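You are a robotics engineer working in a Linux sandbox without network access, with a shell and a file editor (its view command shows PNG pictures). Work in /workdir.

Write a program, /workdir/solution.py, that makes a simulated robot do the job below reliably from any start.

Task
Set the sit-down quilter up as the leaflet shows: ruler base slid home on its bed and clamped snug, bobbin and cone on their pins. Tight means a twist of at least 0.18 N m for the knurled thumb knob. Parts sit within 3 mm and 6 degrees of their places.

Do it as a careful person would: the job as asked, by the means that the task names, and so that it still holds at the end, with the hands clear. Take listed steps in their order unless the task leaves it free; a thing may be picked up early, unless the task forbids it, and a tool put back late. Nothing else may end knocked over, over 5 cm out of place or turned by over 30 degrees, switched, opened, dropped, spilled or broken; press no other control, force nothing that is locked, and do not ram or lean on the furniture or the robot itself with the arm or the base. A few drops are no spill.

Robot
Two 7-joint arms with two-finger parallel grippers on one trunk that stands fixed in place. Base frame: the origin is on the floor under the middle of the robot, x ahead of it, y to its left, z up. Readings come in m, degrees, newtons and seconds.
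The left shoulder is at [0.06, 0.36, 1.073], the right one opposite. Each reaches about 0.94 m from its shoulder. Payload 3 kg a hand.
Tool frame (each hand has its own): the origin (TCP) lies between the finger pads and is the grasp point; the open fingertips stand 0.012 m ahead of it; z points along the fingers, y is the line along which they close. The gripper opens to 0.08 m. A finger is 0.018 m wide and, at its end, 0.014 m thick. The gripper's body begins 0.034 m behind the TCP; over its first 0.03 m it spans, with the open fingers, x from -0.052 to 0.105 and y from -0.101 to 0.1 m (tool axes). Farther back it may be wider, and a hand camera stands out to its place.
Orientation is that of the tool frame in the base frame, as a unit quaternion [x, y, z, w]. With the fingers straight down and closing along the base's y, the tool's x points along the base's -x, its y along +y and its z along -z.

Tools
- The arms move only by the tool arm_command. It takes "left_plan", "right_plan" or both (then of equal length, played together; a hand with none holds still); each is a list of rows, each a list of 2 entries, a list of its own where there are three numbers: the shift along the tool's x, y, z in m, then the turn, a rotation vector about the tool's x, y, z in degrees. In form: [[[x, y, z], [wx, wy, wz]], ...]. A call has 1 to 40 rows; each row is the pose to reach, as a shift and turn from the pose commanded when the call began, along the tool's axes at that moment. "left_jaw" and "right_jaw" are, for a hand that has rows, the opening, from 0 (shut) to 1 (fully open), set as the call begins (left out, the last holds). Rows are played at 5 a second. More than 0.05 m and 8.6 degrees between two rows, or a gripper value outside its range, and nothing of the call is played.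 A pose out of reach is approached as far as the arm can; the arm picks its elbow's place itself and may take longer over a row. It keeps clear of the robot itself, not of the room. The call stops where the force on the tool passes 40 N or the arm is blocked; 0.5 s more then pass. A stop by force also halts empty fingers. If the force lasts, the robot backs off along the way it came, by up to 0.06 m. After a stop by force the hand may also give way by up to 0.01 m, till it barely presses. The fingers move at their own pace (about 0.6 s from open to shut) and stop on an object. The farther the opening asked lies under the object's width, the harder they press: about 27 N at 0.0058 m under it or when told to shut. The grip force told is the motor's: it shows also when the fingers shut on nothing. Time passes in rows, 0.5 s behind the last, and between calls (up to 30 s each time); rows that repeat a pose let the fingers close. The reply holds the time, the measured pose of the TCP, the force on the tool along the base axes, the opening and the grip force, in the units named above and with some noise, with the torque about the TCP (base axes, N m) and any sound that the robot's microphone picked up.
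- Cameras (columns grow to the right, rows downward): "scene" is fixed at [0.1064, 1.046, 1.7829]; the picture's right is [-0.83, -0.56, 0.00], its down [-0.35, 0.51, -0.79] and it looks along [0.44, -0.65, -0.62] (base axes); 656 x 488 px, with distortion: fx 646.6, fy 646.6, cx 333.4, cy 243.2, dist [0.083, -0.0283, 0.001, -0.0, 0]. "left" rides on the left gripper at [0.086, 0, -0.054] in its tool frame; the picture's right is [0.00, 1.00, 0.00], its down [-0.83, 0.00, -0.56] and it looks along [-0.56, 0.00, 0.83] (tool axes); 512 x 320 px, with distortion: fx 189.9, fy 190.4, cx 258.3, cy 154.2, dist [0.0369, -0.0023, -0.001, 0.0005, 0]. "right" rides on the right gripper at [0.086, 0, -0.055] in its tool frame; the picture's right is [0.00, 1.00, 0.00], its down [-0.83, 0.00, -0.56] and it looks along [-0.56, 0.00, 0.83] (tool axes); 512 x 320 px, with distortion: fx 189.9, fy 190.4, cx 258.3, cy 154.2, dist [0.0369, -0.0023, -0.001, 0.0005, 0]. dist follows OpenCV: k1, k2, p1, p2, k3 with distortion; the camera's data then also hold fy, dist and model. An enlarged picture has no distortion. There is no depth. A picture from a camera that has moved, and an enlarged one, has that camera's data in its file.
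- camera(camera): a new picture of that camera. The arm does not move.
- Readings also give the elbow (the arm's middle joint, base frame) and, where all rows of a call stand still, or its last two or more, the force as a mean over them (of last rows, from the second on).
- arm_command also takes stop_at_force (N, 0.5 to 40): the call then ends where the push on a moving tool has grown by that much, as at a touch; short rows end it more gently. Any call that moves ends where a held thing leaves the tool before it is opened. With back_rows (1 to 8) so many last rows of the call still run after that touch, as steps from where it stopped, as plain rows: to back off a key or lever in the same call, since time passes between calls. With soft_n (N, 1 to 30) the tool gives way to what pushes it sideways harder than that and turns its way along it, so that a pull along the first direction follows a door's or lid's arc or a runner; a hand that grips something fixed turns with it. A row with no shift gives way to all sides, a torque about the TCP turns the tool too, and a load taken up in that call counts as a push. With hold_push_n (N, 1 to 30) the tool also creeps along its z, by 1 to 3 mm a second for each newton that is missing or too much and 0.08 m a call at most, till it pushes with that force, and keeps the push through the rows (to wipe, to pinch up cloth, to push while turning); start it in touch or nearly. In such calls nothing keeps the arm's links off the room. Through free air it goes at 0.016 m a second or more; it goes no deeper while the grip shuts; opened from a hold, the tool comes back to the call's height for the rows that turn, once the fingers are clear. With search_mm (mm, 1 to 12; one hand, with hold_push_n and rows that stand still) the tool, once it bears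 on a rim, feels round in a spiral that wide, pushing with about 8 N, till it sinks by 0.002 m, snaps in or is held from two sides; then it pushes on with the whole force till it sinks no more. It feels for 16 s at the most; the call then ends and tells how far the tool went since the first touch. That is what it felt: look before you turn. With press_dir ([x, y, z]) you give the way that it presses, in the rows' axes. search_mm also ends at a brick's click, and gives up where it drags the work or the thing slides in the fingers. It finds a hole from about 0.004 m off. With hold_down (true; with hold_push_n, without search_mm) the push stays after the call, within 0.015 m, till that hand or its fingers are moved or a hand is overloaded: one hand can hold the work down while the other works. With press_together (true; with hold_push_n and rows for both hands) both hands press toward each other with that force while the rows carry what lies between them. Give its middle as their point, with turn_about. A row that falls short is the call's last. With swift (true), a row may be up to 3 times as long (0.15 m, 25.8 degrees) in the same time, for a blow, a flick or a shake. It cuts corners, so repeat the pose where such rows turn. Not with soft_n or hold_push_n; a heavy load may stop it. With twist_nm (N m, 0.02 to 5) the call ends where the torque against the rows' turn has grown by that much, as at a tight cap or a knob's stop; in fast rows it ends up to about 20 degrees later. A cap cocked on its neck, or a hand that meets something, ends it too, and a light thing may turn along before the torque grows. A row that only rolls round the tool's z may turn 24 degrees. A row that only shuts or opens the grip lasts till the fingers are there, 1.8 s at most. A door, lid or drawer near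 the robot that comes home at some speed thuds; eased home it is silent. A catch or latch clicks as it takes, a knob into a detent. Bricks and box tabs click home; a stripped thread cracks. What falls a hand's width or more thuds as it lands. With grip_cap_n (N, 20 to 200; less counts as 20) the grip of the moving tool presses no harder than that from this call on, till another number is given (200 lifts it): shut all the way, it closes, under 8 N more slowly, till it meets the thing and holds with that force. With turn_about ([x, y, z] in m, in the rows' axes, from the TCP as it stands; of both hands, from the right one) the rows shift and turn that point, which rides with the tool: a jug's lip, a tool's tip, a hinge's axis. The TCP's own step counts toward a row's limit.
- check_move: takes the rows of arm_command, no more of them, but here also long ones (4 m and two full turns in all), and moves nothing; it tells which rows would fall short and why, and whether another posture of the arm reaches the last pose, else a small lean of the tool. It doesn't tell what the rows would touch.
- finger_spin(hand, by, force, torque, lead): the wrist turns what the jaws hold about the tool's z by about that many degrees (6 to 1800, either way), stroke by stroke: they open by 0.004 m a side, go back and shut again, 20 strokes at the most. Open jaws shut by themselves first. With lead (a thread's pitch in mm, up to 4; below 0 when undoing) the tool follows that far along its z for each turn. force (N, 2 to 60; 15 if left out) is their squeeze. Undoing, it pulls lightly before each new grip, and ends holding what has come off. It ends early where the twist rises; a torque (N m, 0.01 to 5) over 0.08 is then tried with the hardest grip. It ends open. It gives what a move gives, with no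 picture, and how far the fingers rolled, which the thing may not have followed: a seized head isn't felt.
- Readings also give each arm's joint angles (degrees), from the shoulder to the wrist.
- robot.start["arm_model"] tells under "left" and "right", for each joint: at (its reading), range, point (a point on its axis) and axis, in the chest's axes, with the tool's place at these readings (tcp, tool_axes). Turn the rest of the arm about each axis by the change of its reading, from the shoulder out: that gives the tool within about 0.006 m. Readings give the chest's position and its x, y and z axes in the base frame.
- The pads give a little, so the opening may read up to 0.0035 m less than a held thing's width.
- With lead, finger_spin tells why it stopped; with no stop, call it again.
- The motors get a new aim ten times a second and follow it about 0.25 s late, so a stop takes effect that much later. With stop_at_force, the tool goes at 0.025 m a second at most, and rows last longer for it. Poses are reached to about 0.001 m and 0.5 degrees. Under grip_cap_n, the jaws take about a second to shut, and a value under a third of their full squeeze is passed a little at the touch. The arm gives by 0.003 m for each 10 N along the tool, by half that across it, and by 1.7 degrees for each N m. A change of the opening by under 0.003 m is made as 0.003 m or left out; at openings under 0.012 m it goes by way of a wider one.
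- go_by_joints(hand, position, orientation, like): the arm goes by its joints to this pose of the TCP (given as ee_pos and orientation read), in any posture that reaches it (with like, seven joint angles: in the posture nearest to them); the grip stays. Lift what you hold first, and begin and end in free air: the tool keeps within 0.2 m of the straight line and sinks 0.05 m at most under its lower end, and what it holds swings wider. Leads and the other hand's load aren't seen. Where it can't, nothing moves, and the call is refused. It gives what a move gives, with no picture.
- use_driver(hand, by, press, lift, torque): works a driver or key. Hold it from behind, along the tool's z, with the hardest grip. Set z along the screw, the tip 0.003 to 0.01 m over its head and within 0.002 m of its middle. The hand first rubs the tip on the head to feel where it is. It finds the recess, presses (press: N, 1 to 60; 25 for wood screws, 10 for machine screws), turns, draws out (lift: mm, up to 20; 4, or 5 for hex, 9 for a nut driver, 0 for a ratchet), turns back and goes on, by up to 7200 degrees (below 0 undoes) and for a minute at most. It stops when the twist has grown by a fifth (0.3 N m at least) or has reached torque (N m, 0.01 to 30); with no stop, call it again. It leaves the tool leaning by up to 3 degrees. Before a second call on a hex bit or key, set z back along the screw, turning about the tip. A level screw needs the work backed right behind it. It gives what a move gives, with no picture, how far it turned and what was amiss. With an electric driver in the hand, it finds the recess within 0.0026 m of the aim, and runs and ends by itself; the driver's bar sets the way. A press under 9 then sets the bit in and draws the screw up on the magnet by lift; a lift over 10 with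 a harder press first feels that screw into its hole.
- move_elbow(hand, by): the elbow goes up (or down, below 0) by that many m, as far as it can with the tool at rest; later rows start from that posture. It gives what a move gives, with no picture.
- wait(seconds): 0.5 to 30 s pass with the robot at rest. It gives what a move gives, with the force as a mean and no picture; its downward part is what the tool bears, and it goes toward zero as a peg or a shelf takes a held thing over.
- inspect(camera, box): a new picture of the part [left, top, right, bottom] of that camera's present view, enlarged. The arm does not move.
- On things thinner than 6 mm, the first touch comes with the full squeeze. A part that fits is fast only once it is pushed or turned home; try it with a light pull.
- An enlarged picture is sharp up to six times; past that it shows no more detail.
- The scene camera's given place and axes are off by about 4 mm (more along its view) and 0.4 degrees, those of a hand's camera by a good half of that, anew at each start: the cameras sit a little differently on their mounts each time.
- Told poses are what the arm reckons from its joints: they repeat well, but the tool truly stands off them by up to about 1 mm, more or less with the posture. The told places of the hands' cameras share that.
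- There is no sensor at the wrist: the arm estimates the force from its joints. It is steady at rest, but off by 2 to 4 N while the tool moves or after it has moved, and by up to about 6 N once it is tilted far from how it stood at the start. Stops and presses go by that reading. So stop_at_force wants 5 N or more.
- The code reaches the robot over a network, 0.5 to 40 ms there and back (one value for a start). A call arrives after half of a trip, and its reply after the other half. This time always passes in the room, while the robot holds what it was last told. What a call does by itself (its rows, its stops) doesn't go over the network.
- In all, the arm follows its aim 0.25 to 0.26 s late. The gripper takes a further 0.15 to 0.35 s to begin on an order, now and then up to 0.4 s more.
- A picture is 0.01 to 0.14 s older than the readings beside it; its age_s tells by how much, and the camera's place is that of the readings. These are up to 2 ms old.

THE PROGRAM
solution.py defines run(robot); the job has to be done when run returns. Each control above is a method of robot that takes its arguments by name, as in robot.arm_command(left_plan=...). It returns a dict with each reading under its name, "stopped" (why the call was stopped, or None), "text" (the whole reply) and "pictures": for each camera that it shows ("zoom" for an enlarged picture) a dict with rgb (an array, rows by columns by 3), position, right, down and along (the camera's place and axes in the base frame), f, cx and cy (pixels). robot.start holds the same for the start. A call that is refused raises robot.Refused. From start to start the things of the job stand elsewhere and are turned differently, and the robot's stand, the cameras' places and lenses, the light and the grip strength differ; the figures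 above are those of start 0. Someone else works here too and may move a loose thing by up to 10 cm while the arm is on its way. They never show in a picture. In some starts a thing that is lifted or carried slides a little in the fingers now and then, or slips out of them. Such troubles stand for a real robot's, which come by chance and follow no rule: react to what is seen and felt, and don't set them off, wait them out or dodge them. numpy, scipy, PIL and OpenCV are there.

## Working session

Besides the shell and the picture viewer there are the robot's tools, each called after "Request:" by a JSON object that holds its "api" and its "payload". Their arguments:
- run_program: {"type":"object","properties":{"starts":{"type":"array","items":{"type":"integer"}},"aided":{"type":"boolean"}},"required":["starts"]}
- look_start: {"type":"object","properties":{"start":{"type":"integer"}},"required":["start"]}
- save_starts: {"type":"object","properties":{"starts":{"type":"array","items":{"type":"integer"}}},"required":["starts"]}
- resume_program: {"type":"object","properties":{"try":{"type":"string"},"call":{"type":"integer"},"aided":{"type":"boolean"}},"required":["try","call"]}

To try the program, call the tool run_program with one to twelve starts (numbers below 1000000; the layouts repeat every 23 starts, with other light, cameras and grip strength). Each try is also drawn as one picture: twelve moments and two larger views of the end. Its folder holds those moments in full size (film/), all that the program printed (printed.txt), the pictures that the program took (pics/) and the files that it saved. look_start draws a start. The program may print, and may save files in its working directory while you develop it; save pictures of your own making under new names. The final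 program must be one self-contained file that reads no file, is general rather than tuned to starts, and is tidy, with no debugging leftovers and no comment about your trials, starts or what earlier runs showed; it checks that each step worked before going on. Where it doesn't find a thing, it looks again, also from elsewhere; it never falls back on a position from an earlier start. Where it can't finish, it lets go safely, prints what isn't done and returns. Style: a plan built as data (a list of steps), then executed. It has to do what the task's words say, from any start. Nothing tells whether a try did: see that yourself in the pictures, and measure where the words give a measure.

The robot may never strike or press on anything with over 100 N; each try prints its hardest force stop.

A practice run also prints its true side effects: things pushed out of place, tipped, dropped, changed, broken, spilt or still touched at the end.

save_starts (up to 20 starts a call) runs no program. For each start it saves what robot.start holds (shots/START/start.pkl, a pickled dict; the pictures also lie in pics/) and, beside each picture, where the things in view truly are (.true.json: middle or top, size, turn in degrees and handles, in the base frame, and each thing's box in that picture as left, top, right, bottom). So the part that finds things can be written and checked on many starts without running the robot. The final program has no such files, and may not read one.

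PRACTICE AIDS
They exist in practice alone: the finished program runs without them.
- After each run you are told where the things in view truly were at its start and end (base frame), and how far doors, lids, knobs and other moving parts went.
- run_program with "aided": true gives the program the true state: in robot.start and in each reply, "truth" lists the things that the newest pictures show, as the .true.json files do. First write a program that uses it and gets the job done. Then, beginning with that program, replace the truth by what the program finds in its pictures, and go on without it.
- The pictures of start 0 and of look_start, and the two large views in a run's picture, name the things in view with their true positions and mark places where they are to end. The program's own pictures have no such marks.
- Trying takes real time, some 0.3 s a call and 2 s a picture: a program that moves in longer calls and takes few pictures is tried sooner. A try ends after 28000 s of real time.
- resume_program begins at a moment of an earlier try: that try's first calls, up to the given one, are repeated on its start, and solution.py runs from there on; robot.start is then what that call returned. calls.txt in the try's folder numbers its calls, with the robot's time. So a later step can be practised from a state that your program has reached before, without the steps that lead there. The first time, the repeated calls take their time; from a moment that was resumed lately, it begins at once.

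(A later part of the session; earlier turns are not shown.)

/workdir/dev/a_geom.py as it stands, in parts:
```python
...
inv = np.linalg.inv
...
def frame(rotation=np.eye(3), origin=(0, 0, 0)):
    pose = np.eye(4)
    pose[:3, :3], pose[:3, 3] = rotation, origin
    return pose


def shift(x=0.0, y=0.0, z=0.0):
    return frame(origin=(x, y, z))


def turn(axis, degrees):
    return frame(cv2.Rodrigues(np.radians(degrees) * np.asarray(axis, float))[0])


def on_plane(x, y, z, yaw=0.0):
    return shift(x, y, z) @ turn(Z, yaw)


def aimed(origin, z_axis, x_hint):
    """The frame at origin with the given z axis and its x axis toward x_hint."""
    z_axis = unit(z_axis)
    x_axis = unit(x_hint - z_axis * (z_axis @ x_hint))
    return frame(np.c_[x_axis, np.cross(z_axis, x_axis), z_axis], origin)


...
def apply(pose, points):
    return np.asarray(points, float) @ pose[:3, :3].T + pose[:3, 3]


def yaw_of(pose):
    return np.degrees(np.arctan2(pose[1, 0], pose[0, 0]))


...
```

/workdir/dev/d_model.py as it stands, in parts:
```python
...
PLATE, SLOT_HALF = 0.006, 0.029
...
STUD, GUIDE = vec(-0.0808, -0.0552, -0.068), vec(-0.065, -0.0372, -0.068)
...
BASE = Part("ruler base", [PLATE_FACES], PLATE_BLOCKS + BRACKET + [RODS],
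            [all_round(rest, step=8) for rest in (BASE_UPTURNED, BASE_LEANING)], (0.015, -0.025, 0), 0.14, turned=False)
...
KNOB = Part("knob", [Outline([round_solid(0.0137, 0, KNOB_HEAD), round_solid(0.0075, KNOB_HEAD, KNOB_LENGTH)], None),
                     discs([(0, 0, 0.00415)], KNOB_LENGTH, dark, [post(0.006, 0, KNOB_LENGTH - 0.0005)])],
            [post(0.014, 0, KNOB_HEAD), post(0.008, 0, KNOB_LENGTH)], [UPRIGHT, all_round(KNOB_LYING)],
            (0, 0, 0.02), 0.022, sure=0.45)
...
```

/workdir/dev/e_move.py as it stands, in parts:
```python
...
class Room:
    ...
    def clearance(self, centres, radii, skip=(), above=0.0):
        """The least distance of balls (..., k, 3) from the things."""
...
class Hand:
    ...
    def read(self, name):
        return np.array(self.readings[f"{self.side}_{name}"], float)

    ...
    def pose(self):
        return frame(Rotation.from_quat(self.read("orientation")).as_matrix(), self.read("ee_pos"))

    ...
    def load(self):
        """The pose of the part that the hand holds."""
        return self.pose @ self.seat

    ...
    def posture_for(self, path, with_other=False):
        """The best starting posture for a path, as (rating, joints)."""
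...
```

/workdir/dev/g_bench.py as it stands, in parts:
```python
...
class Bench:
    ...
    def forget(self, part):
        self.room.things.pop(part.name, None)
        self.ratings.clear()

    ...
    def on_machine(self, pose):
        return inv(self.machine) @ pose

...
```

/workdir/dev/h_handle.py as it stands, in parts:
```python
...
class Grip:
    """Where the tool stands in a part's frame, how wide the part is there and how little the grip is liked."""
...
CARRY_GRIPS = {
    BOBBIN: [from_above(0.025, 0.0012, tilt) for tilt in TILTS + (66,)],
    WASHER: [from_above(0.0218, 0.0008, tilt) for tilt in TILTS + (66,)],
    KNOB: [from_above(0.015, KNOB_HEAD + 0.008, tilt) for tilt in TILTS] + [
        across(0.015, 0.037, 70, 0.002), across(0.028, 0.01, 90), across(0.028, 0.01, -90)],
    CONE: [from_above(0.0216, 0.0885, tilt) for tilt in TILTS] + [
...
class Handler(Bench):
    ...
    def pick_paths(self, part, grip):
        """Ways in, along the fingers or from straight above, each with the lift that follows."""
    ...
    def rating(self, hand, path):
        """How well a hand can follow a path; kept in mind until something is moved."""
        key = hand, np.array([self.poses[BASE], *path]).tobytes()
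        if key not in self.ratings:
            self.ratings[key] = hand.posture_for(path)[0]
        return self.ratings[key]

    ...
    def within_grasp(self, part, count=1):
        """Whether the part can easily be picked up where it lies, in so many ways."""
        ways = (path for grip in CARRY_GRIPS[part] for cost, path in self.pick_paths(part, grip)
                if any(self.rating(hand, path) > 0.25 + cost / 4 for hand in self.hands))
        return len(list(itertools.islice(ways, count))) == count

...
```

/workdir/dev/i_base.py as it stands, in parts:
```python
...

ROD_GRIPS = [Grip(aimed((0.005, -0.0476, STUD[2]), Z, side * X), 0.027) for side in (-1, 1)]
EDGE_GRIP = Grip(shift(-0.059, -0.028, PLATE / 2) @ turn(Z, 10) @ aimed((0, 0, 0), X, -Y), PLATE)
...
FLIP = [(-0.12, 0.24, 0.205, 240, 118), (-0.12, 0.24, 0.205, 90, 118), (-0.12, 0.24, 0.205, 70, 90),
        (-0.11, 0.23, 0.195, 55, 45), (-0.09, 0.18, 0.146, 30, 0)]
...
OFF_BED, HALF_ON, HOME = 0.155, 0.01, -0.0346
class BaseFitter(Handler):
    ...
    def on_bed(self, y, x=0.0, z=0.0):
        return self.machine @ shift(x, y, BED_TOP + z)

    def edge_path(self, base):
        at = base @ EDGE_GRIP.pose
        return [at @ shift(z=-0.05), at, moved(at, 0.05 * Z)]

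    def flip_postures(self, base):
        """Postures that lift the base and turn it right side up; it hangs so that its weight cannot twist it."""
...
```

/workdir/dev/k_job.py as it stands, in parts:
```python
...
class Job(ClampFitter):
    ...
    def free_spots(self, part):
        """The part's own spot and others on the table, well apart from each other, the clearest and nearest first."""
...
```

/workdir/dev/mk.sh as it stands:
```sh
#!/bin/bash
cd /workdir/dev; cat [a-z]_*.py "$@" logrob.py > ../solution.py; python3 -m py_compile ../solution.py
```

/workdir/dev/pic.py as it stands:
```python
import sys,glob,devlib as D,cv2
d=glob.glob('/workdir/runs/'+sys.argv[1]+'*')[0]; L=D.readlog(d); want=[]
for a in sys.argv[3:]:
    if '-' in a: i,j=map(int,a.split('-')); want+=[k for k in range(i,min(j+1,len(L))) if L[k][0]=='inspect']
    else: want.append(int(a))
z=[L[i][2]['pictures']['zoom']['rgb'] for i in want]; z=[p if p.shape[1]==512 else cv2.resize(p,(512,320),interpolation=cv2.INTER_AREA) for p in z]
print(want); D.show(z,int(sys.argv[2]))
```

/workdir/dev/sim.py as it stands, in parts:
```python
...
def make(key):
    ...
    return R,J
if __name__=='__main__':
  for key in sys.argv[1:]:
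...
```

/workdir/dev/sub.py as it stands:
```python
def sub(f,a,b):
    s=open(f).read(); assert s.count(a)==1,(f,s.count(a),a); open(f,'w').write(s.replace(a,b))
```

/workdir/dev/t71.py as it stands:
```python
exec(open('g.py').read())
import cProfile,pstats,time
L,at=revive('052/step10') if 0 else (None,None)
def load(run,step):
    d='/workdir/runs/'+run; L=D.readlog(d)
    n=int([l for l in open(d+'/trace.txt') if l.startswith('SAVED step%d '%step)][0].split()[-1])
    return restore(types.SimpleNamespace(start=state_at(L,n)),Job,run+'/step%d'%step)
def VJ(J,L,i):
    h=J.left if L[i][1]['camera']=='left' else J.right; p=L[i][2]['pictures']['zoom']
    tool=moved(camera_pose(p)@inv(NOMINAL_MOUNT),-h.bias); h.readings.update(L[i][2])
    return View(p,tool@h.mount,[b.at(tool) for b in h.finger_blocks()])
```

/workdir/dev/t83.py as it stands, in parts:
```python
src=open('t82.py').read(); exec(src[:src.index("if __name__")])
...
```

```bash
cd /workdir/dev; cat > t87.py <<'E'
import sys; args=sys.argv[1:]; src=open('sim.py').read(); exec(src[:src.index("if __name__")])
for key in args:
    R,J=make(key); R.step=0
    for p in (KNOB,): J.forget(p)
    print(key,J.machine[:2,3],'base',J.poses[BASE][:2,3],J.on_machine(J.poses[BASE])[:2,3])
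    for g in ROD_GRIPS:
        pp=J.pick_paths(BASE,g); print(' picks',[(round(c,2),round(J.rating(J.left,p),2)) for c,p in pp])
    for y in (0.22,0.25,0.28):
      for yaw in (55,45,70):
        place=J.machine@on_plane(J.table_front-0.021,y,PLATE,yaw)@turn(X,180)@shift(*-EDGE_GRIP.pose[:2,3])
        room=J.room.clearance(apply(place,BASE.corners),0,(BASE.name,'table'))
        print('  ',y,yaw,round(room,3),J.flip_postures(place) is not None, round(J.left.posture_for(J.edge_path(place))[0],2),end=';')
    print()
    path=[J.on_bed(y,0,0.003)@EDGE_GRIP.pose for y in (OFF_BED,HALF_ON)]; print(' slide',J.left.posture_for(path)[0])
    for st in FLIP: print('  st',round(J.left.posture_for([J.machine@on_plane(*st[:4])@turn(Y,st[4])@frame(EDGE_GRIP.pose[:3,:3])])[0],2),end='')
    print()
E
python3 t87.py r13 r15 0 8; python3 - <<'E'
import pickle,numpy as np
S=pickle.load(open('/workdir/dev/survey.pkl','rb'))
for s in range(12): print(s,np.round(S[s]['M'][:2,3],3),np.round(np.array(S[s]['T']['base']['centre'])-S[s]['M'][:3,3],3),S[s]['T']['base']['yaw'],np.round(np.array(S[s]['T']['jaw']['centre'])-S[s]['M'][:3,3],3),S[s]['T']['jaw']['yaw'])
E
```

```text
r13 [0.88  0.309] base [0.8425 0.5167] [-0.0375  0.2077]
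 picks [(0.0, -1.0), (0.15, -1.0)]
 picks [(0.0, -1.0), (0.15, -1.0)]
   0.22 55 1.0 True 1.0;   0.22 45 0.083 True 1.0;   0.22 70 1.0 True 1.0;   0.25 55 1.0 True 1.0;   0.25 45 1.0 True 0.93;   0.25 70 1.0 True 1.0;   0.28 55 1.0 True 1.0;   0.28 45 1.0 True 0.82;   0.28 70 1.0 True 1.0;
 slide 0.7477381609879236
  st 1.0  st 1.0  st 1.0  st 1.0  st 1.0
r15 [0.88  0.208] base [0.8436 0.4729] [-0.0364  0.2649]
 picks [(0.0, -1.0), (0.15, -1.0)]
 picks [(0.0, -1.0), (0.15, -1.0)]
   0.22 55 0.05 True 1.0;   0.22 45 0.041 True 1.0;   0.22 70 1.0 True 1.0;   0.25 55 1.0 True 1.0;   0.25 45 1.0 True 1.0;   0.25 70 1.0 True 1.0;   0.28 55 1.0 True 1.0;   0.28 45 1.0 True 1.0;   0.28 70 1.0 True 1.0;
 slide 1.0
  st 1.0  st 1.0  st 1.0  st 1.0  st 1.0
0 [0.8306 0.2062] base [0.7407 0.4683] [-0.0906  0.262 ]
 picks [(0.0, np.float64(1.0)), (0.15, np.float64(1.0))]
 picks [(0.0, np.float64(1.0)), (0.15, np.float64(1.0))]
   0.22 55 0.048 True 1.0;   0.22 45 0.043 True 1.0;   0.22 70 1.0 True 1.0;   0.25 55 1.0 True 1.0;   0.25 45 1.0 True 1.0;   0.25 70 1.0 True 1.0;   0.28 55 1.0 True 1.0;   0.28 45 1.0 True 1.0;   0.28 70 1.0 True 1.0;
 slide 1.0
  st 1.0  st 1.0  st 1.0  st 1.0  st 1.0
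8 [0.8812 0.0558] base [0.8286 0.2952] [-0.0537  0.2391]
 picks [(0.0, np.float64(1.0)), (0.15, np.float64(1.0))]
 picks [(0.0, np.float64(1.0)), (0.15, np.float64(1.0))]
   0.22 55 1.0 True 1.0;   0.22 45 1.0 True 1.0;   0.22 70 1.0 True 1.0;   0.25 55 1.0 True 1.0;   0.25 45 1.0 True 1.0;   0.25 70 1.0 True 1.0;   0.28 55 1.0 True 1.0;   0.28 45 1.0 True 1.0;   0.28 70 1.0 True 1.0;
 slide 1.0
  st 1.0  st 1.0  st 1.0  st 1.0  st 1.0
0 [0.831 0.206] [-0.072  0.285  0.042] 82.0 [-0.182  0.049  0.02 ] -62.0
1 [0.78  0.111] [-0.024  0.234  0.044] 94.0 [-0.118  0.031  0.022] -112.0
2 [0.779 0.109] [-0.081  0.267  0.042] 108.0 [-0.163 -0.043  0.02 ] -92.0
3 [0.781 0.106] [-0.017  0.289  0.043] 86.0 [-0.175  0.054  0.021] -72.0
4 [0.782 0.107] [-0.085  0.268  0.044] 75.0 [-0.097  0.011  0.022] -96.0
5 [0.779 0.309] [-0.078  0.276  0.043] 121.0 [-0.155  0.013  0.021] -108.0
6 [0.78  0.109] [-0.034  0.252  0.044] 68.0 [-0.126  0.01   0.022] -91.0
7 [0.778 0.106] [-0.059  0.241  0.043] 87.0 [-0.198  0.012  0.021] -90.0
8 [0.881 0.056] [-0.041  0.266  0.043] 98.0 [-0.145  0.001  0.021] -113.0
9 [0.78  0.005] [-0.109  0.239  0.043] 89.0 [-0.188  0.056  0.021] -90.0
10 [0.783 0.157] [-0.108  0.26   0.044] 116.0 [-0.115  0.058  0.022] -88.0
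11 [0.781 0.107] [-0.014  0.262  0.044] 110.0 [-0.119 -0.018  0.022] -88.0
```

```bash
cd /workdir/dev; cat > /tmp/e.py <<'E'
from sub import sub
sub('i_base.py','''ROD_GRIPS = [Grip(aimed((0.005, -0.0476, STUD[2]), Z, side * X), 0.027) for side in (-1, 1)]''',
'''ROD_GRIPS = [Grip(aimed((0.005, -0.0476, STUD[2]), Z, side * X) @ turn(Y, side * tilt), 0.027, tilt / 30)
             for side in (-1, 1) for tilt in (0, 12, 24)]''')
E
PYTHONPATH=. python3 /tmp/e.py; export OMP_NUM_THREADS=1 OPENBLAS_NUM_THREADS=1; (timeout 500 python3 sim.py r13 r25 r26 r27 r28 r29 r30 r31 r32 > /tmp/a.txt 2>&1 &) ; timeout 500 python3 sim.py r15 r33 r34 r35 r36 r37 r38 r39 r40 > /tmp/b.txt 2>&1; sleep 20; cat /tmp/a.txt /tmp/b.txt | cut -c1-220; grep "plan ruler" /tmp/sim_r*.txt | cut -c1-120
```

```text
r13 M(0.88,0.31) bob(-234,40) con(-147,-526) ok 23s calls 384 knobL:9x35 jawL:7x63 baseL:6x14 baseL:26x52 jawL:12x69 sherL:13x55 knobL:7x26 bbinL:8x67 coneR:6x83 
r25 M(0.83,0.06) bob(-111,-558) con(-234,-466) ok 59s calls 369 knobR:10x27 jawR:14x85 baseL:6x15 baseL:22x51 jawR:12x78 sherR:14x103 knobR:5x32 bbinR:9x85 coneR:5x80 
r26 M(0.88,0.16) bob(-120,75) con(-156,-530) FAIL 1 the knob cannot be moved out of the way 28s calls 59  
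r27 M(0.78,0.21) bob(29,-553) con(-129,-507) ok 19s calls 358 knobL:9x28 baseL:6x15 baseL:25x52 jawL:9x40 sherL:14x56 knobL:5x31 bbinR:15x115 coneR:6x83 
r28 M(0.83,0.26) bob(-210,75) con(-224,-538) ok 53s calls 386 knobL:12x27 jawL:7x44 baseL:6x14 baseL:24x50 jawL:11x36 sherL:16x84 knobL:5x31 bbinL:8x67 coneR:6x83 
r29 M(0.88,0.00) bob(-107,-544) con(-146,-504) ok 23s calls 370 knobR:9x35 jawR:14x44 baseL:4x15 baseL:22x51 jawR:18x95 sherR:12x56 knobR:6x26 bbinR:10x110 coneR:6x83 
r30 M(0.78,0.06) bob(-19,35) con(-91,-520) ok 41s calls 385 knobR:9x28 bbinL:6x43 jawR:15x85 baseL:7x15 baseL:22x51 jawR:14x77 sherR:15x103 knobR:5x31 bbinR:7x66 coneR:6x83 
r31 M(0.83,0.31) bob(-175,85) con(-221,-537) ok 10s calls 354 knobL:13x35 baseL:5x14 baseL:27x51 jawL:9x56 sherL:10x61 knobL:6x26 bbinL:12x113 coneR:6x83 
r32 M(0.88,0.06) bob(68,-554) con(-183,-542) FAIL 10 no hand can bring the bobbin to its place 36s calls 297 knobR:9x27 jawR:13x66 baseL:6x15 baseL:22x51 jawR:12x77 sherR:12x45 knobR:5x32 
r15 M(0.88,0.21) bob(-9,-510) con(-38,-453) ok 29s calls 349 knobL:9x28 baseL:6x14 baseL:22x51 jawL:9x41 sherL:13x55 knobL:5x31 bbinR:14x115 coneR:12x89 
r33 M(0.88,0.16) bob(-218,-485) con(-53,-473) ok 14s calls 354 knobR:10x36 baseL:5x15 baseL:22x51 jawL:12x58 sherR:11x61 knobL:6x25 bbinR:8x67 coneR:12x89 
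r34 M(0.78,0.00) bob(87,41) con(57,-455) ok 58s calls 420 knobR:9x28 bbinL:0x0 bbinL:10x44 jawR:15x66 baseL:4x15 baseL:23x51 jawR:12x77 sherR:15x104 knobR:5x31 bbinR:7x66 coneR:12x89 
r35 M(0.78,0.11) bob(69,-25) con(82,-518) ok 100s calls 405 knobR:10x48 bbinL:0x0 bbinL:16x66 jawL:4x28 baseL:6x15 baseL:22x51 jawL:8x55 sherL:14x68 knobR:11x87 bbinR:4x63 coneR:10x88 
r36 M(0.78,0.06) bob(-98,-126) con(58,-454) ok 21s calls 351 knobL:9x28 baseL:6x14 baseL:22x51 jawL:9x35 sherL:14x103 knobR:5x31 bbinL:0x0 bbinR:5x65 coneR:12x89 
r37 M(0.78,0.21) bob(-213,-438) con(-13,-530) ok 46s calls 379 knobL:9x28 jawL:16x86 baseL:6x14 baseL:25x52 jawR:13x78 sherL:14x56 knobL:5x31 bbinR:7x66 coneR:7x85 
r38 M(0.78,0.16) bob(-169,-472) con(-72,-501) ok 17s calls 369 knobR:12x47 jawL:3x31 baseL:5x14 baseL:23x51 jawL:9x41 sherL:12x45 knobR:13x88 bbinR:8x67 coneR:6x83 [('NEAR', 4, None, 4)]
r39 M(0.88,0.16) bob(-132,-177) con(-54,-501) ok 11s calls 318 knobL:9x27 baseL:6x15 baseL:22x51 jawL:9x41 sherL:14x103 knobL:5x32 bbinR:3x61 coneR:6x83 
r40 M(0.83,0.26) bob(-198,-139) con(9,-511) ok 59s calls 395 knobL:9x28 jawL:15x85 baseL:6x14 baseL:24x50 jawR:12x78 sherL:16x84 knobR:5x31 bbinL:4x63 coneR:14x90 
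/tmp/sim_r1.txt:plan ruler base left 0.37 1 [[0.0, -0.0, -1.0], [0.0, -0.0, -1.0]]
/tmp/sim_r13.txt:plan ruler base left 0.85 1 [[0.21, 0.01, -0.98], [0.12, 0.17, -0.98]]
/tmp/sim_r14.txt:plan ruler base left 0.34 1 [[0.0, -0.0, -1.0], [0.0, -0.0, -1.0]]
/tmp/sim_r15.txt:plan ruler base left 0.84 1 [[0.21, -0.01, -0.98], [0.12, 0.17, -0.98]]
/tmp/sim_r16.txt:plan ruler base left 0.41 1 [[-0.0, -0.0, -1.0], [0.0, -0.0, -1.0]]
/tmp/sim_r17.txt:plan ruler base left 0.29 1 [[0.0, -0.0, -1.0], [0.0, -0.0, -1.0]]
/tmp/sim_r18.txt:plan ruler base left 0.44 1 [[-0.0, -0.0, -1.0], [0.0, -0.0, -1.0]]
/tmp/sim_r19.txt:plan ruler base left 0.35 1 [[-0.0, -0.0, -1.0], [0.0, -0.0, -1.0]]
/tmp/sim_r2.txt:plan ruler base left 0.26 1 [[0.0, -0.0, -1.0], [0.0, -0.0, -1.0]]
/tmp/sim_r20.txt:plan ruler base left 0.32 1 [[0.0, -0.0, -1.0], [0.0, -0.0, -1.0]]
/tmp/sim_r21.txt:plan ruler base left 0.39 1 [[-0.0, -0.0, -1.0], [0.0, -0.0, -1.0]]
/tmp/sim_r22.txt:plan ruler base left 0.21 1 [[0.0, -0.0, -1.0], [0.0, -0.0, -1.0]]
/tmp/sim_r23.txt:plan ruler base left 0.35 1 [[0.0, -0.0, -1.0], [0.0, -0.0, -1.0]]
/tmp/sim_r24.txt:plan ruler base left 0.37 1 [[-0.0, -0.0, -1.0], [0.0, -0.0, -1.0]]
/tmp/sim_r25.txt:plan ruler base left 0.36 1 [[0.0, -0.0, -1.0], [0.0, -0.0, -1.0]]
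/tmp/sim_r27.txt:plan ruler base left 0.44 1 [[-0.0, -0.0, -1.0], [0.0, -0.0, -1.0]]
/tmp/sim_r28.txt:plan ruler base left 0.46 1 [[-0.0, -0.0, -1.0], [0.0, -0.0, -1.0]]
/tmp/sim_r29.txt:plan ruler base left 0.24 1 [[0.0, -0.0, -1.0], [0.0, -0.0, -1.0]]
/tmp/sim_r3.txt:plan ruler base left 0.4 1 [[-0.0, -0.0, -1.0], [0.0, -0.0, -1.0]]
/tmp/sim_r30.txt:plan ruler base left 0.44 1 [[-0.0, -0.0, -1.0], [0.0, -0.0, -1.0]]
/tmp/sim_r31.txt:plan ruler base left 0.45 1 [[-0.0, -0.0, -1.0], [0.0, -0.0, -1.0]]
/tmp/sim_r32.txt:plan ruler base left 0.32 1 [[0.0, -0.0, -1.0], [0.0, -0.0, -1.0]]
/tmp/sim_r33.txt:plan ruler base left 0.33 1 [[-0.0, -0.0, -1.0], [0.0, -0.0, -1.0]]
/tmp/sim_r34.txt:plan ruler base left 0.24 1 [[0.0, -0.0, -1.0], [0.0, -0.0, -1.0]]
/tmp/sim_r35.txt:plan ruler base left 0.3 1 [[0.0, -0.0, -1.0], [0.0, -0.0, -1.0]]
/tmp/sim_r36.txt:plan ruler base left 0.36 1 [[-0.0, -0.0, -1.0], [0.0, -0.0, -1.0]]
/tmp/sim_r37.txt:plan ruler base left 0.4 1 [[0.0, -0.0, -1.0], [0.0, -0.0, -1.0]]
/tmp/sim_r38.txt:plan ruler base left 0.29 1 [[0.0, -0.0, -1.0], [0.0, -0.0, -1.0]]
/tmp/sim_r39.txt:plan ruler base left 0.42 1 [[-0.0, -0.0, -1.0], [0.0, -0.0, -1.0]]
/tmp/sim_r4.txt:plan ruler base left 0.62 1 [[-0.0, -0.0, -1.0], [0.0, -0.0, -1.0]]
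/tmp/sim_r40.txt:plan ruler base left 0.46 1 [[-0.0, -0.0, -1.0], [0.0, -0.0, -1.0]]
/tmp/sim_r5.txt:plan ruler base left 0.29 1 [[0.0, -0.0, -1.0], [0.0, -0.0, -1.0]]
/tmp/sim_r6.txt:plan ruler base left 0.47 1 [[-0.0, -0.0, -1.0], [0.0, -0.0, -1.0]]
```

```bash
cd /workdir/dev; cat /tmp/sim_r26.txt | cut -c1-150 | head -30; cat > t88.py <<'E'
import sys; args=sys.argv[1:]; src=open('sim.py').read(); exec(src[:src.index("if __name__")])
R,J=make(args[0])
for p,P in J.poses.items(): print(p.name,np.round(J.on_machine(P)[:3,3],3),round(yaw_of(P)))
print(J.within_grasp(KNOB),[len(J.pick_paths(KNOB,g)) for g in CARRY_GRIPS[KNOB]])
print([np.round(apply(inv(J.machine),s),2) for s in J.free_spots(KNOB)])
E
python3 t88.py r26; cat t83.py
```

```text
STEP clear the way
plan cone right 0.49 6 [[0.0, 0.0, -1.0], [0.0, 0.0, -1.0]]
plan knob left 0.97 1 [[0.68, -0.0, -0.73], [0.68, -0.0, -0.73]]
plan knob left 1.33 1 [[0.56, -0.39, -0.73], [0.68, -0.0, -0.73]]
plan knob left 1.37 1 [[0.23, -0.64, -0.73], [0.68, -0.0, -0.73]]
plan knob left 1.3 1 [[0.2, 0.54, -0.82], [0.57, -0.0, -0.82]]
plan knob right 1.6 2 [[0.68, -0.0, -0.73], [0.68, -0.0, -0.73]]
plan knob right 2.69 1 [[0.57, -0.0, -0.82], [0.57, -0.0, -0.82]]
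plan knob right 2.33 2 [[0.47, -0.33, -0.82], [0.57, -0.0, -0.82]]
drag knob left push 0.58 [0.08 0.   0.  ] [[0.0, 1.0, 0.0], [0.0, 0.0, -1.0]]
plan knob right 1.6 2 [[0.68, -0.0, -0.73], [0.68, -0.0, -0.73]]
plan knob right 2.69 1 [[0.57, -0.0, -0.82], [0.57, -0.0, -0.82]]
plan knob right 2.33 2 [[0.47, -0.33, -0.82], [0.57, -0.0, -0.82]]
drag knob left push 1.0 [0.   0.04 0.  ] [[-0.0, -1.0, 0.0], [0.74, -0.0, -0.67]]
plan knob right 1.6 2 [[0.68, -0.0, -0.73], [0.68, -0.0, -0.73]]
plan knob right 2.69 1 [[0.57, -0.0, -0.82], [0.57, -0.0, -0.82]]
plan knob right 2.33 2 [[0.47, -0.33, -0.82], [0.57, -0.0, -0.82]]
drag knob left push 1.0 [0.01 0.04 0.  ] [[-0.26, -0.97, 0.0], [0.72, -0.19, -0.67]]
plan knob right 1.6 2 [[0.68, -0.0, -0.73], [0.68, -0.0, -0.73]]
plan knob right 2.69 1 [[0.57, -0.0, -0.82], [0.57, -0.0, -0.82]]
plan knob right 2.33 2 [[0.47, -0.33, -0.82], [0.57, -0.0, -0.82]]
drag knob left push 0.95 [0.01 0.04 0.  ] [[0.26, 0.97, 0.0], [0.45, -0.12, -0.88]]
plan knob right 1.6 2 [[0.68, -0.0, -0.73], [0.68, -0.0, -0.73]]
plan knob right 2.69 1 [[0.57, -0.0, -0.82], [0.57, -0.0, -0.82]]
plan knob right 2.33 2 [[0.47, -0.33, -0.82], [0.57, -0.0, -0.82]]
drag knob left push 0.26 [0.01 0.04 0.  ] [[-0.48, -0.87, 0.0], [0.65, -0.36, -0.67]]
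plan knob right 1.6 2 [[0.68, -0.0, -0.73], [0.68, -0.0, -0.73]]
plan knob right 2.69 1 [[0.57, -0.0, -0.82], [0.57, -0.0, -0.82]]
plan knob right 2.33 2 [[0.47, -0.33, -0.82], [0.57, -0.0, -0.82]]
drag knob left push 0.27 [0.03 0.02 0.  ] [[-0.87, -0.5, 0.0], [0.42, -0.73, -0.53]]
ruler base [-0.087  0.239  0.006] 18
clamp jaw [-0.163 -0.042  0.026] -92
washer [-0.166 -0.109  0.016] 0
knob [-0.169 -0.16   0.008] 0
parts board [-0.163 -0.042  0.   ] -92
cone [-0.156 -0.531  0.   ] 0
bobbin [-0.12   0.075  0.   ] 0
True [48, 48, 45, 43, 36, 29, 14, 24, 12, 0, 0]
[array([-0.17, -0.16,  0.01]), array([-0.04, -0.49,  0.  ]), array([-0.1 , -0.47,  0.  ]), array([-0.16, -0.45,  0.  ]), array([-0.08, -0.53,  0.  ]), array([-0.02, -0.55,  0.  ])]
src=open('t82.py').read(); exec(src[:src.index("if __name__")])
ims=[]; exec(open('t71.py').read())
for run,part,name,idx in (('054_start23',WASHER,'washer',(330,None)),('054_start26',JAW,'jaw',(443,457)),('054_start26',WASHER,'washer',(443,457)),('054_start26',KNOB,'knob',(443,457)),('054_start28',JAW,'jaw',(91,100))):
    L=D.readlog('/workdir/runs/'+run); T=truth(L,idx[0],name)
    if idx[1] is None: idx=(idx[0],[i for i in range(338,400) if L[i][0]=='inspect' and L[i][1]['camera']=='right'][0])
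    J=load(run,1); V=[VJ(J,L,i) for i in idx]; t=time.time()
    s,P=match_freely(part,V,T+vec(0.008,-0.006,0),[]); t=time.time()-t
    print(run,name,idx,'%.2f'%s,'err',np.round((part.centre(P)-T)*1000,1),'axis',np.round(P[:3,2],2),'lean %.0f'%norm(lean_of(part,P)),'under %.1f'%((underside(part,P)-TABLE)*1000),'%.1fs'%t)
    for v in V:
        im=wire(v,part.features[0].solids+[s for m in part.marks for s in m.solids],P); u=v.project(part.centre(P)).astype(int); r=int(1.6*part.radius*v.f/norm(T-v.eye))
        im=cv2.copyMakeBorder(im,200,200,200,200,0); ims.append(cv2.resize(im[u[1]+200-r:u[1]+200+r,u[0]+200-r:u[0]+200+r],(200,200)))
cv2.imwrite('/workdir/pics/a.png',np.vstack([np.hstack(ims[k::2]) for k in range(2)])[...,::-1])
```

```bash
cd /workdir/dev; echo "PLAN=PLAN[:2]" > z9.py; ./mk.sh x0.py z9.py
```

```text
(no output)
```

Request:
{"api": "run_program", "payload": {"starts": [26,30,31,33], "aided": true}}

```text
start 26: the program ran to its end; ended at 186 s after 170 calls; force stops 0; side effects: none; picture: runs/056_start26/film.png
truly, at the start (base frame, m): slotted ruler base middle [0.764, 0.395, 0.783], turned 86.0 degrees; clamp jaw middle [0.606, 0.16, 0.761], turned -72.0 degrees; thrust washer middle [0.626, 0.096, 0.758], turned -72.0 degrees; quilting thread cone middle [0.616, -0.08, 0.79], turned -76.0 degrees; knurled thumb knob middle [0.642, 0.046, 0.772], turned -72.0 degrees; small ribbed board middle [0.623, 0.107, 0.75], turned -72.0 degrees
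truly, at the end (base frame, m): slotted ruler base middle [0.764, 0.395, 0.783], turned 86.0 degrees; clamp jaw middle [0.606, 0.16, 0.761], turned -72.0 degrees; thrust washer middle [0.626, 0.096, 0.758], turned -72.0 degrees; brass bobbin middle [0.854, 0.052, 0.745], turned 144.0 degrees; quilting thread cone middle [0.619, -0.381, 0.79], turned -76.0 degrees; knurled thumb knob middle [0.564, -0.049, 0.754], turned -55.0 degrees; small ribbed board middle [0.622, 0.107, 0.75], turned -72.0 degrees; leaflet middle [1.043, 0.3, 0.873], turned -97.0 degrees; black plug middle [0.608, -0.558, 0.747], turned 90.0 degrees; black plug middle [0.608, -0.642, 0.747], turned 90.0 degrees
cpu 31 The quilter is set up.

start 30: the program ran to its end; ended at 158 s after 108 calls; force stops 0; side effects: none; picture: runs/056_start30/film.png
truly, at the start (base frame, m): slotted ruler base middle [0.719, 0.347, 0.783], turned 87.0 degrees; clamp jaw middle [0.58, 0.118, 0.761], turned -90.0 degrees; thrust washer middle [0.58, 0.051, 0.758], turned -90.0 degrees; brass bobbin middle [0.701, 0.048, 0.745], turned 52.0 degrees; quilting thread cone middle [0.594, -0.092, 0.79], turned -127.0 degrees; knurled thumb knob middle [0.58, -0.001, 0.772], turned -90.0 degrees
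truly, at the end (base frame, m): slotted ruler base middle [0.719, 0.347, 0.783], turned 87.0 degrees; clamp jaw middle [0.58, 0.118, 0.761], turned -90.0 degrees; thrust washer middle [0.58, 0.051, 0.758], turned -90.0 degrees; brass bobbin middle [0.759, -0.42, 0.745], turned 111.0 degrees; quilting thread cone middle [0.596, -0.381, 0.79], turned -127.0 degrees; knurled thumb knob middle [0.582, -0.002, 0.762], turned -160.0 degrees; black lead middle [0.708, -0.6, 0.743]; black plug middle [0.608, -0.558, 0.747], turned 90.0 degrees
cpu 67 The quilter is set up.

start 31: the program ran to its end; ended at 188 s after 138 calls; force stops 0; side effects: none; picture: runs/056_start31/film.png
truly, at the start (base frame, m): slotted ruler base middle [0.84, 0.322, 0.783], turned 98.0 degrees; clamp jaw middle [0.736, 0.057, 0.761], turned -113.0 degrees; thrust washer middle [0.71, -0.005, 0.758], turned -113.0 degrees; brass bobbin middle [0.787, -0.15, 0.745], turned -37.0 degrees; quilting thread cone middle [0.787, -0.46, 0.79], turned -38.0 degrees; knurled thumb knob middle [0.689, -0.053, 0.772], turned -113.0 degrees
truly, at the end (base frame, m): slotted ruler base middle [0.84, 0.322, 0.783], turned 98.0 degrees; clamp jaw middle [0.735, 0.055, 0.761], turned 90.0 degrees; thrust washer middle [0.71, -0.005, 0.758], turned -113.0 degrees; brass bobbin middle [0.699, -0.417, 0.745], turned -32.0 degrees; quilting thread cone middle [0.787, -0.46, 0.79], turned -38.0 degrees; knurled thumb knob middle [0.662, -0.123, 0.754], turned -60.0 degrees; small ribbed board middle [0.715, 0.006, 0.75], turned -113.0 degrees; leaflet middle [1.071, 0.285, 0.873], turned -90.0 degrees
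cpu 29 The quilter is set up.

start 33: the program ran to its end; ended at 193 s after 152 calls; force stops 1, the hardest at 40 N; side effects: none; picture: runs/056_start33/film.png
truly, at the start (base frame, m): slotted ruler base middle [0.675, 0.417, 0.783], turned 116.0 degrees; clamp jaw middle [0.668, 0.215, 0.761], turned -88.0 degrees; thrust washer middle [0.67, 0.148, 0.758], turned -88.0 degrees; brass bobbin middle [0.859, -0.22, 0.745], turned -133.0 degrees; quilting thread cone middle [0.688, -0.04, 0.79], turned 42.0 degrees; knurled thumb knob middle [0.672, 0.096, 0.772], turned -88.0 degrees
truly, at the end (base frame, m): slotted ruler base middle [0.675, 0.417, 0.783], turned 116.0 degrees; clamp jaw middle [0.56, 0.137, 0.745], turned -90.0 degrees; thrust washer middle [0.67, 0.148, 0.758], turned -88.0 degrees; brass bobbin middle [0.857, -0.298, 0.745], turned -124.0 degrees; quilting thread cone middle [0.679, -0.334, 0.79], turned 37.0 degrees; knurled thumb knob middle [0.562, 0.019, 0.754], turned -56.0 degrees; small ribbed board middle [0.67, 0.16, 0.75], turned -88.0 degrees; black plug middle [0.608, -0.508, 0.747], turned 90.0 degrees; leaflet middle [0.995, 0.272, 0.873], turned -76.0 degrees; black plug middle [0.608, -0.592, 0.747], turned 90.0 degrees; yellow plug middle [0.606, -0.658, 0.747], turned 90.0 degrees
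cpu 35 The quilter is set up.
```

```bash
cd /workdir/dev; for d in ../runs/056*; do echo == $d; grep -E "^STEP|FORCED|TROUBLE|^drag|^park|examined|confirm|close|Error|STOP" $d/trace.txt | cut -c1-150; done
```

```text
== ../runs/056_start26
STEP find the machine and its parts
STEP clear the way
park cone [-0.16 -0.49 -0.  ] 1.06
  close cone 0.89 0.86 [ 0.0003  0.0005 -0.0004]
  close cone 0.88 0.86 [ 0.0002 -0.0001 -0.0002]
  confirm cone 0.88 0.85 [-0.4  0.2 -0.3] [-0.  -0.3 -0.1]
park knob [-0.22 -0.16  0.  ] 1.51
  close knob 0.84 0.89 [0.     0.0003 0.0012]
  close knob 0.66 0.92 [ 0.0003  0.0001 -0.0001]
  confirm knob 0.88 0.72 [1.1 0.  0.9] [-0.3  1.2 -0.1]
drag bobbin left pinch 0.22 [0.   0.08 0.  ] [[-0.98, -0.17, -0.07], [0.18, -0.79, -0.59]]
  close bobbin 0.97 1.0 [0.0006 0.0009 0.0003]
  close bobbin 0.96 1.0 [-0.      0.      0.0002]
[119] arm l6 t138 [0.8523,0.0668,0.7592] F[0.3,0.5,3.1] M[0.4,0.06,0.07] g0.0355/0.0 q[-5,90,46,43,12,42,82] {'stop_at_force': 12} STOP stopped in row
drag bobbin left pinch 0.22 [0.   0.08 0.  ] [[-0.98, -0.17, -0.07], [0.18, -0.79, -0.59]]
  close bobbin 0.97 1.0 [-0.0002  0.      0.0003]
  close bobbin 0.84 1.0 [0.0001 0.     0.0001]
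[127] arm l6 t146 [0.8519,0.068,0.76] F[1.7,0.3,3.6] M[0.41,0.17,-0.23] g0.0355/0.1 q[-5,89,45,43,13,42,82] {'stop_at_force': 12} STOP stopped in row 
drag bobbin left pinch 0.22 [0.   0.08 0.  ] [[-0.98, -0.17, -0.07], [0.18, -0.79, -0.59]]
  close bobbin 0.94 1.0 [0.     0.0002 0.0003]
  close bobbin 0.81 1.0 [-0.      0.0001  0.0002]
[135] arm l6 t154 [0.8519,0.069,0.7618] F[1.7,-0.4,1.6] M[0.32,0.22,-0.16] g0.0355/0.1 q[-5,88,44,44,14,42,81] {'stop_at_force': 12} STOP stopped in r
drag bobbin left pinch 0.22 [0.   0.08 0.  ] [[-0.98, -0.17, -0.07], [0.18, -0.79, -0.59]]
  close bobbin 0.98 1.0 [-0.      0.0002  0.0002]
  close bobbin 0.69 1.0 [ 0.0001 -0.0002 -0.0004]
[143] arm l6 t161 [0.8526,0.071,0.7615] F[2.1,0.9,1.7] M[0.12,0.02,-0.36] g0.0355/0.1 q[-5,87,43,45,15,40,81] {'stop_at_force': 12} STOP stopped in ro
drag bobbin left pinch 0.22 [0.   0.08 0.  ] [[-0.98, -0.17, -0.07], [0.18, -0.79, -0.59]]
  close bobbin 0.98 1.0 [-0.      0.0002  0.0005]
  close bobbin 0.9 1.0 [-0.      0.0001  0.0004]
[151] arm l6 t169 [0.8511,0.0698,0.7623] F[0.5,0.9,-0.2] M[0.05,-0.33,-0.34] g0.0355/0.1 q[-5,87,43,46,16,41,80] {'stop_at_force': 12} STOP stopped in
drag bobbin left pinch 0.22 [0.   0.08 0.  ] [[-0.98, -0.17, -0.07], [0.18, -0.79, -0.59]]
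  close bobbin 0.97 1.0 [0.     0.0001 0.0002]
  close bobbin 0.79 1.0 [-0. -0.  0.]
[159] arm l6 t176 [0.8521,0.0732,0.7632] F[2.2,-0.5,2.7] M[0.36,0.08,-0.29] g0.0355/0.0 q[-4,86,42,46,17,41,81] {'stop_at_force': 12} STOP stopped in 
drag bobbin left pinch 0.22 [0.   0.08 0.  ] [[-0.98, -0.17, -0.07], [0.18, -0.79, -0.59]]
  close bobbin 0.96 1.0 [-0.      0.0002  0.0003]
  close bobbin 0.72 1.0 [-0.     -0.0001 -0.0001]
[167] arm l6 t184 [0.8515,0.0713,0.7619] F[0.9,0.4,3.7] M[0.48,0.26,-0.13] g0.0355/0.0 q[-4,87,41,45,18,42,81] {'stop_at_force': 12} STOP stopped in r
== ../runs/056_start30
STEP find the machine and its parts
STEP clear the way
park cone [-0.18 -0.49  0.  ] 1.05
  close cone 0.87 0.87 [-0.0003 -0.0001 -0.0001]
  close cone 0.86 0.86 [ 0.      0.0001 -0.0002]
  confirm cone 0.88 0.86 [-0.4 -0.  -0.1] [ 0.  -0.4 -0. ]
park knob [-0.2  -0.11  0.01] 1.98
  close knob 0.82 0.79 [-0.0023  0.0008  0.0011]
  close knob 0.8 0.73 [-0.0002  0.0001 -0.    ]
  confirm knob 0.57 0.68 [0.5 1.3 0.8] [ 0.2 -1.3 -0.1]
park bobbin [-0.08 -0.47  0.  ] 3.17
park bobbin [-0.02 -0.47 -0.  ] 3.16
park bobbin [-0.02 -0.53  0.  ] 3.14
  close bobbin 0.99 0.99 [-0.0007  0.      0.0013]
  close bobbin 0.99 0.9 [0.0001 0.0001 0.0003]
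  confirm bobbin 1.0 0.99 [0.7 1.3 1.8] [ 0.1 -0.4  0.1]
== ../runs/056_start31
STEP find the machine and its parts
STEP clear the way
park knob [-0.19 -0.11  0.01] 2.09
park knob [-0.2  -0.49 -0.  ] 3.14
park knob [-0.22 -0.18  0.  ] 1.71
  close knob 0.53 0.89 [-0.0002  0.0005  0.0006]
  close knob 0.73 0.9 [-0.0001 -0.0006  0.0012]
  confirm knob 0.85 0.77 [-0.1 -1.1  1.5] [-0.2  1.9 -0. ]
drag bobbin left pinch 0.31 [0.   0.04 0.  ] [[-0.87, -0.5, 0.0], [0.4, -0.7, -0.59]]
  close bobbin 0.98 0.99 [-0.0003  0.0038  0.0014]
  close bobbin 0.98 0.99 [-0.0001  0.0001  0.0006]
park bobbin [-0.18 -0.47  0.  ] 1.06
  close bobbin 0.97 1.0 [-0.0003 -0.     -0.0004]
  close bobbin 0.81 1.0 [-0.0002 -0.0002  0.0001]
[97] go_ r0 t136 [0.6997,-0.4129,0.8036] F[2.1,1.4,1.8] M[-0.1,0.14,-0.15] g0.0/30.4 q[-19,37,13,116,-5,15,-19]  STOP stopped (right hand): the held t
TROUBLE the right arm was stopped on its way (stopped (right hand): the held thing left the tool; the commanded pose is now the measured one)
park clamp jaw [-0.14 -0.    0.02] 2.8
  close clamp jaw 1.0 1.0 [0.0012 0.0011 0.0001]
  close clamp jaw 1.0 1.0 [0.0001 0.     0.0001]
  confirm clamp jaw 0.99 0.99 [0.3 0.1 0.1] [-0.5 -0.   0.3]
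== ../runs/056_start33
STEP find the machine and its parts
STEP clear the way
park cone [-0.1  -0.49 -0.  ] 0.97
  close cone 0.88 0.87 [0.     0.0009 0.0004]
  close cone 0.9 0.88 [ 0.0001 -0.      0.0001]
  confirm cone 0.89 0.88 [ 0.4 -0.2  0.1] [-0.1 -0.   0.1]
park knob [-0.22 -0.14  0.  ] 1.55
  close knob 0.82 0.89 [-0.0002 -0.001   0.0005]
  close knob 0.77 0.92 [-0.0001 -0.0003  0.0004]
  confirm knob 0.87 0.71 [0.1 0.8 0.7] [0.  1.7 0.2]
drag bobbin right push 0.51 [-0.   -0.08  0.  ] [[0.98, -0.1, 0.14], [0.17, 0.73, -0.66]]
  close bobbin 0.95 0.71 [-0.0001  0.0011  0.0002]
  close bobbin 0.97 0.7 [-0.      0.      0.0005]
  examined bobbin 0.97 [ 0.858 -0.298  0.746] 0 0.0
park clamp jaw [-0.11  0.06  0.02] 2.5
park clamp jaw [-0.22 -0.02 -0.  ] 1.08
  close clamp jaw 1.0 1.0 [ 0.0002  0.0006 -0.0007]
  close clamp jaw 1.0 1.0 [ 0.      0.     -0.0001]
[149] arm l7 t189 [0.5802,0.1368,0.7524] F[1.2,0.1,-0.7] M[-0.01,0.04,-0.04] g0.0515/27.0 q[21,36,2,121,-2,23,25] {'stop_at_force': 8} STOP stopped in
  confirm clamp jaw 1.0 0.99 [-0.1 -0.5 -0.8] [ 0.1 -0.1 -0.1]
```

```bash
cd /workdir/dev; grep -A14 -m1 "^drag" ../runs/056_start26/trace.txt | cut -c1-260 | tail -9;  grep -A26 -m1 "^drag" ../runs/056_start33/trace.txt | cut -c1-250 | tail -18; grep -n "\[\"\|\['" ../runs/056_start33/trace.txt | cut -c1-250; python3 pic.py 056_start26 2 116 118 121 126
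```

```text
[113] go_ l0 t131 [0.9712,0.3058,0.9685] F[-2.3,1.0,2.1] M[0.32,-0.04,0.16] g0.0266/0.0 q[-14,73,36,41,15,32,41]  
[114] go_ l0 t133 [0.8512,0.1163,0.7756] F[1.7,-0.9,3.3] M[0.53,0.25,-0.26] g0.0266/0.0 q[-13,84,47,55,12,40,80]  
[115] arm l3 t135 [0.8512,0.1162,0.7755] F[1.66,-0.85,3.45] M[0.52,0.24,-0.27] g0.0355/0.0 q[-13,84,47,55,12,40,80] {'left_jaw': 0.45} 
  close bobbin 0.97 1.0 [0.0006 0.0009 0.0003]
[117] arm l4 t136 [0.8518,0.0855,0.7665] F[1.33,-0.14,2.7] M[0.44,0.2,-0.11] g0.0355/0.1 q[-8,87,46,49,12,40,82]  
  close bobbin 0.96 1.0 [-0.      0.      0.0002]
[119] arm l6 t138 [0.8523,0.0668,0.7592] F[0.3,0.5,3.1] M[0.4,0.06,0.07] g0.0355/0.0 q[-5,90,46,43,12,42,82] {'stop_at_force': 12} STOP stopped in row 5 (left hand): the force on the tool changed by as much as was asked; the commanded pose now lies on the row'
       ["stopped in row 5 (left hand): the force on the tool changed by as much as was asked; the commanded pose now lies on the row's line, as far along as the tool got"]
[120] arm l7 t140 [0.8519,0.1155,0.7762] F[1.58,-0.32,3.47] M[0.38,0.19,-0.22] g0.0355/0.0 q[-13,83,46,55,13,40,80]  
[96] go_ r0 t118 [0.7592,-0.263,1.1041] F[1.6,-0.9,0.2] M[-0.09,0.01,0.04] g0.0/21.6 q[-21,31,35,77,-5,74,59]  
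[97] go_ r0 t119 [0.8557,-0.2766,1.12] F[-0.1,-1.3,-0.6] M[-0.36,-0.03,0.16] g0.0/21.4 q[-33,61,65,55,-7,69,98]  
[98] go_ r0 t121 [0.8678,-0.2254,0.8241] F[2.0,-0.6,1.2] M[-0.32,0.07,0.34] g0.0/21.4 q[-25,81,54,56,-6,48,83]  
[99] arm r3 t122 [0.8677,-0.2254,0.8241] F[1.98,-0.63,1.19] M[-0.31,0.04,0.35] g0.0/21.3 q[-25,81,54,56,-6,48,83] {'right_jaw': 0.0} 
  close bobbin 0.95 0.71 [-0.0001  0.0011  0.0002]
[101] arm r4 t123 [0.8673,-0.2246,0.7913] F[1.52,-0.59,0.22] M[-0.19,0.11,0.29] g0.0/20.4 q[-23,85,53,52,-5,48,81]  
  close bobbin 0.97 0.7 [-0.      0.      0.0005]
[103] arm r9 t126 [0.8675,-0.2243,0.7669] F[1.3,0.48,4.4] M[-0.13,0.12,0.45] g0.0/21.0 q[-21,88,52,48,-5,49,79] {'stop_at_force': 16} 
[104] arm r19 t130 [0.8676,-0.3039,0.7676] F[1.73,1.86,6.02] M[-0.14,0.28,0.23] g0.0/21.5 q[-25,88,51,45,-4,56,75] {'stop_at_force': 15} 
[105] arm r6 t132 [0.8676,-0.3039,0.7676] F[1.64,1.79,6.05] M[-0.14,0.28,0.23] g0.0/21.5 q[-25,88,51,45,-4,56,75] {'right_jaw': 0.0} 
[106] arm r6 t133 [0.8603,-0.3315,0.7936] F[1.31,-0.49,-1.21] M[-0.01,-0.28,0.31] g0.0/21.4 q[-32,84,53,53,-6,55,76]  
    match bobbin [ 0.859 -0.299  0.746] 0.74 0.72
    match bobbin [ 0.859 -0.299  0.746] 0.74 0.06
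    match bobbin [ 0.859 -0.296  0.751] 0.74 0.62
    match bobbin [ 0.859 -0.296  0.751] 0.74 0.08
    match bobbin [ 0.791 -0.368  0.751] 0.74 0.0
    match bobbin [ 0.791 -0.368  0.751] 0.74 0.0
    match bobbin [ 0.843 -0.152  0.751] 0.74 0.0
216:       ['stopped in row 6 (left hand): the force on the tool passed its limit at 40 N (the readings are from after the stop); the commanded pose is now the measured one']
[116, 118, 121, 126]
```

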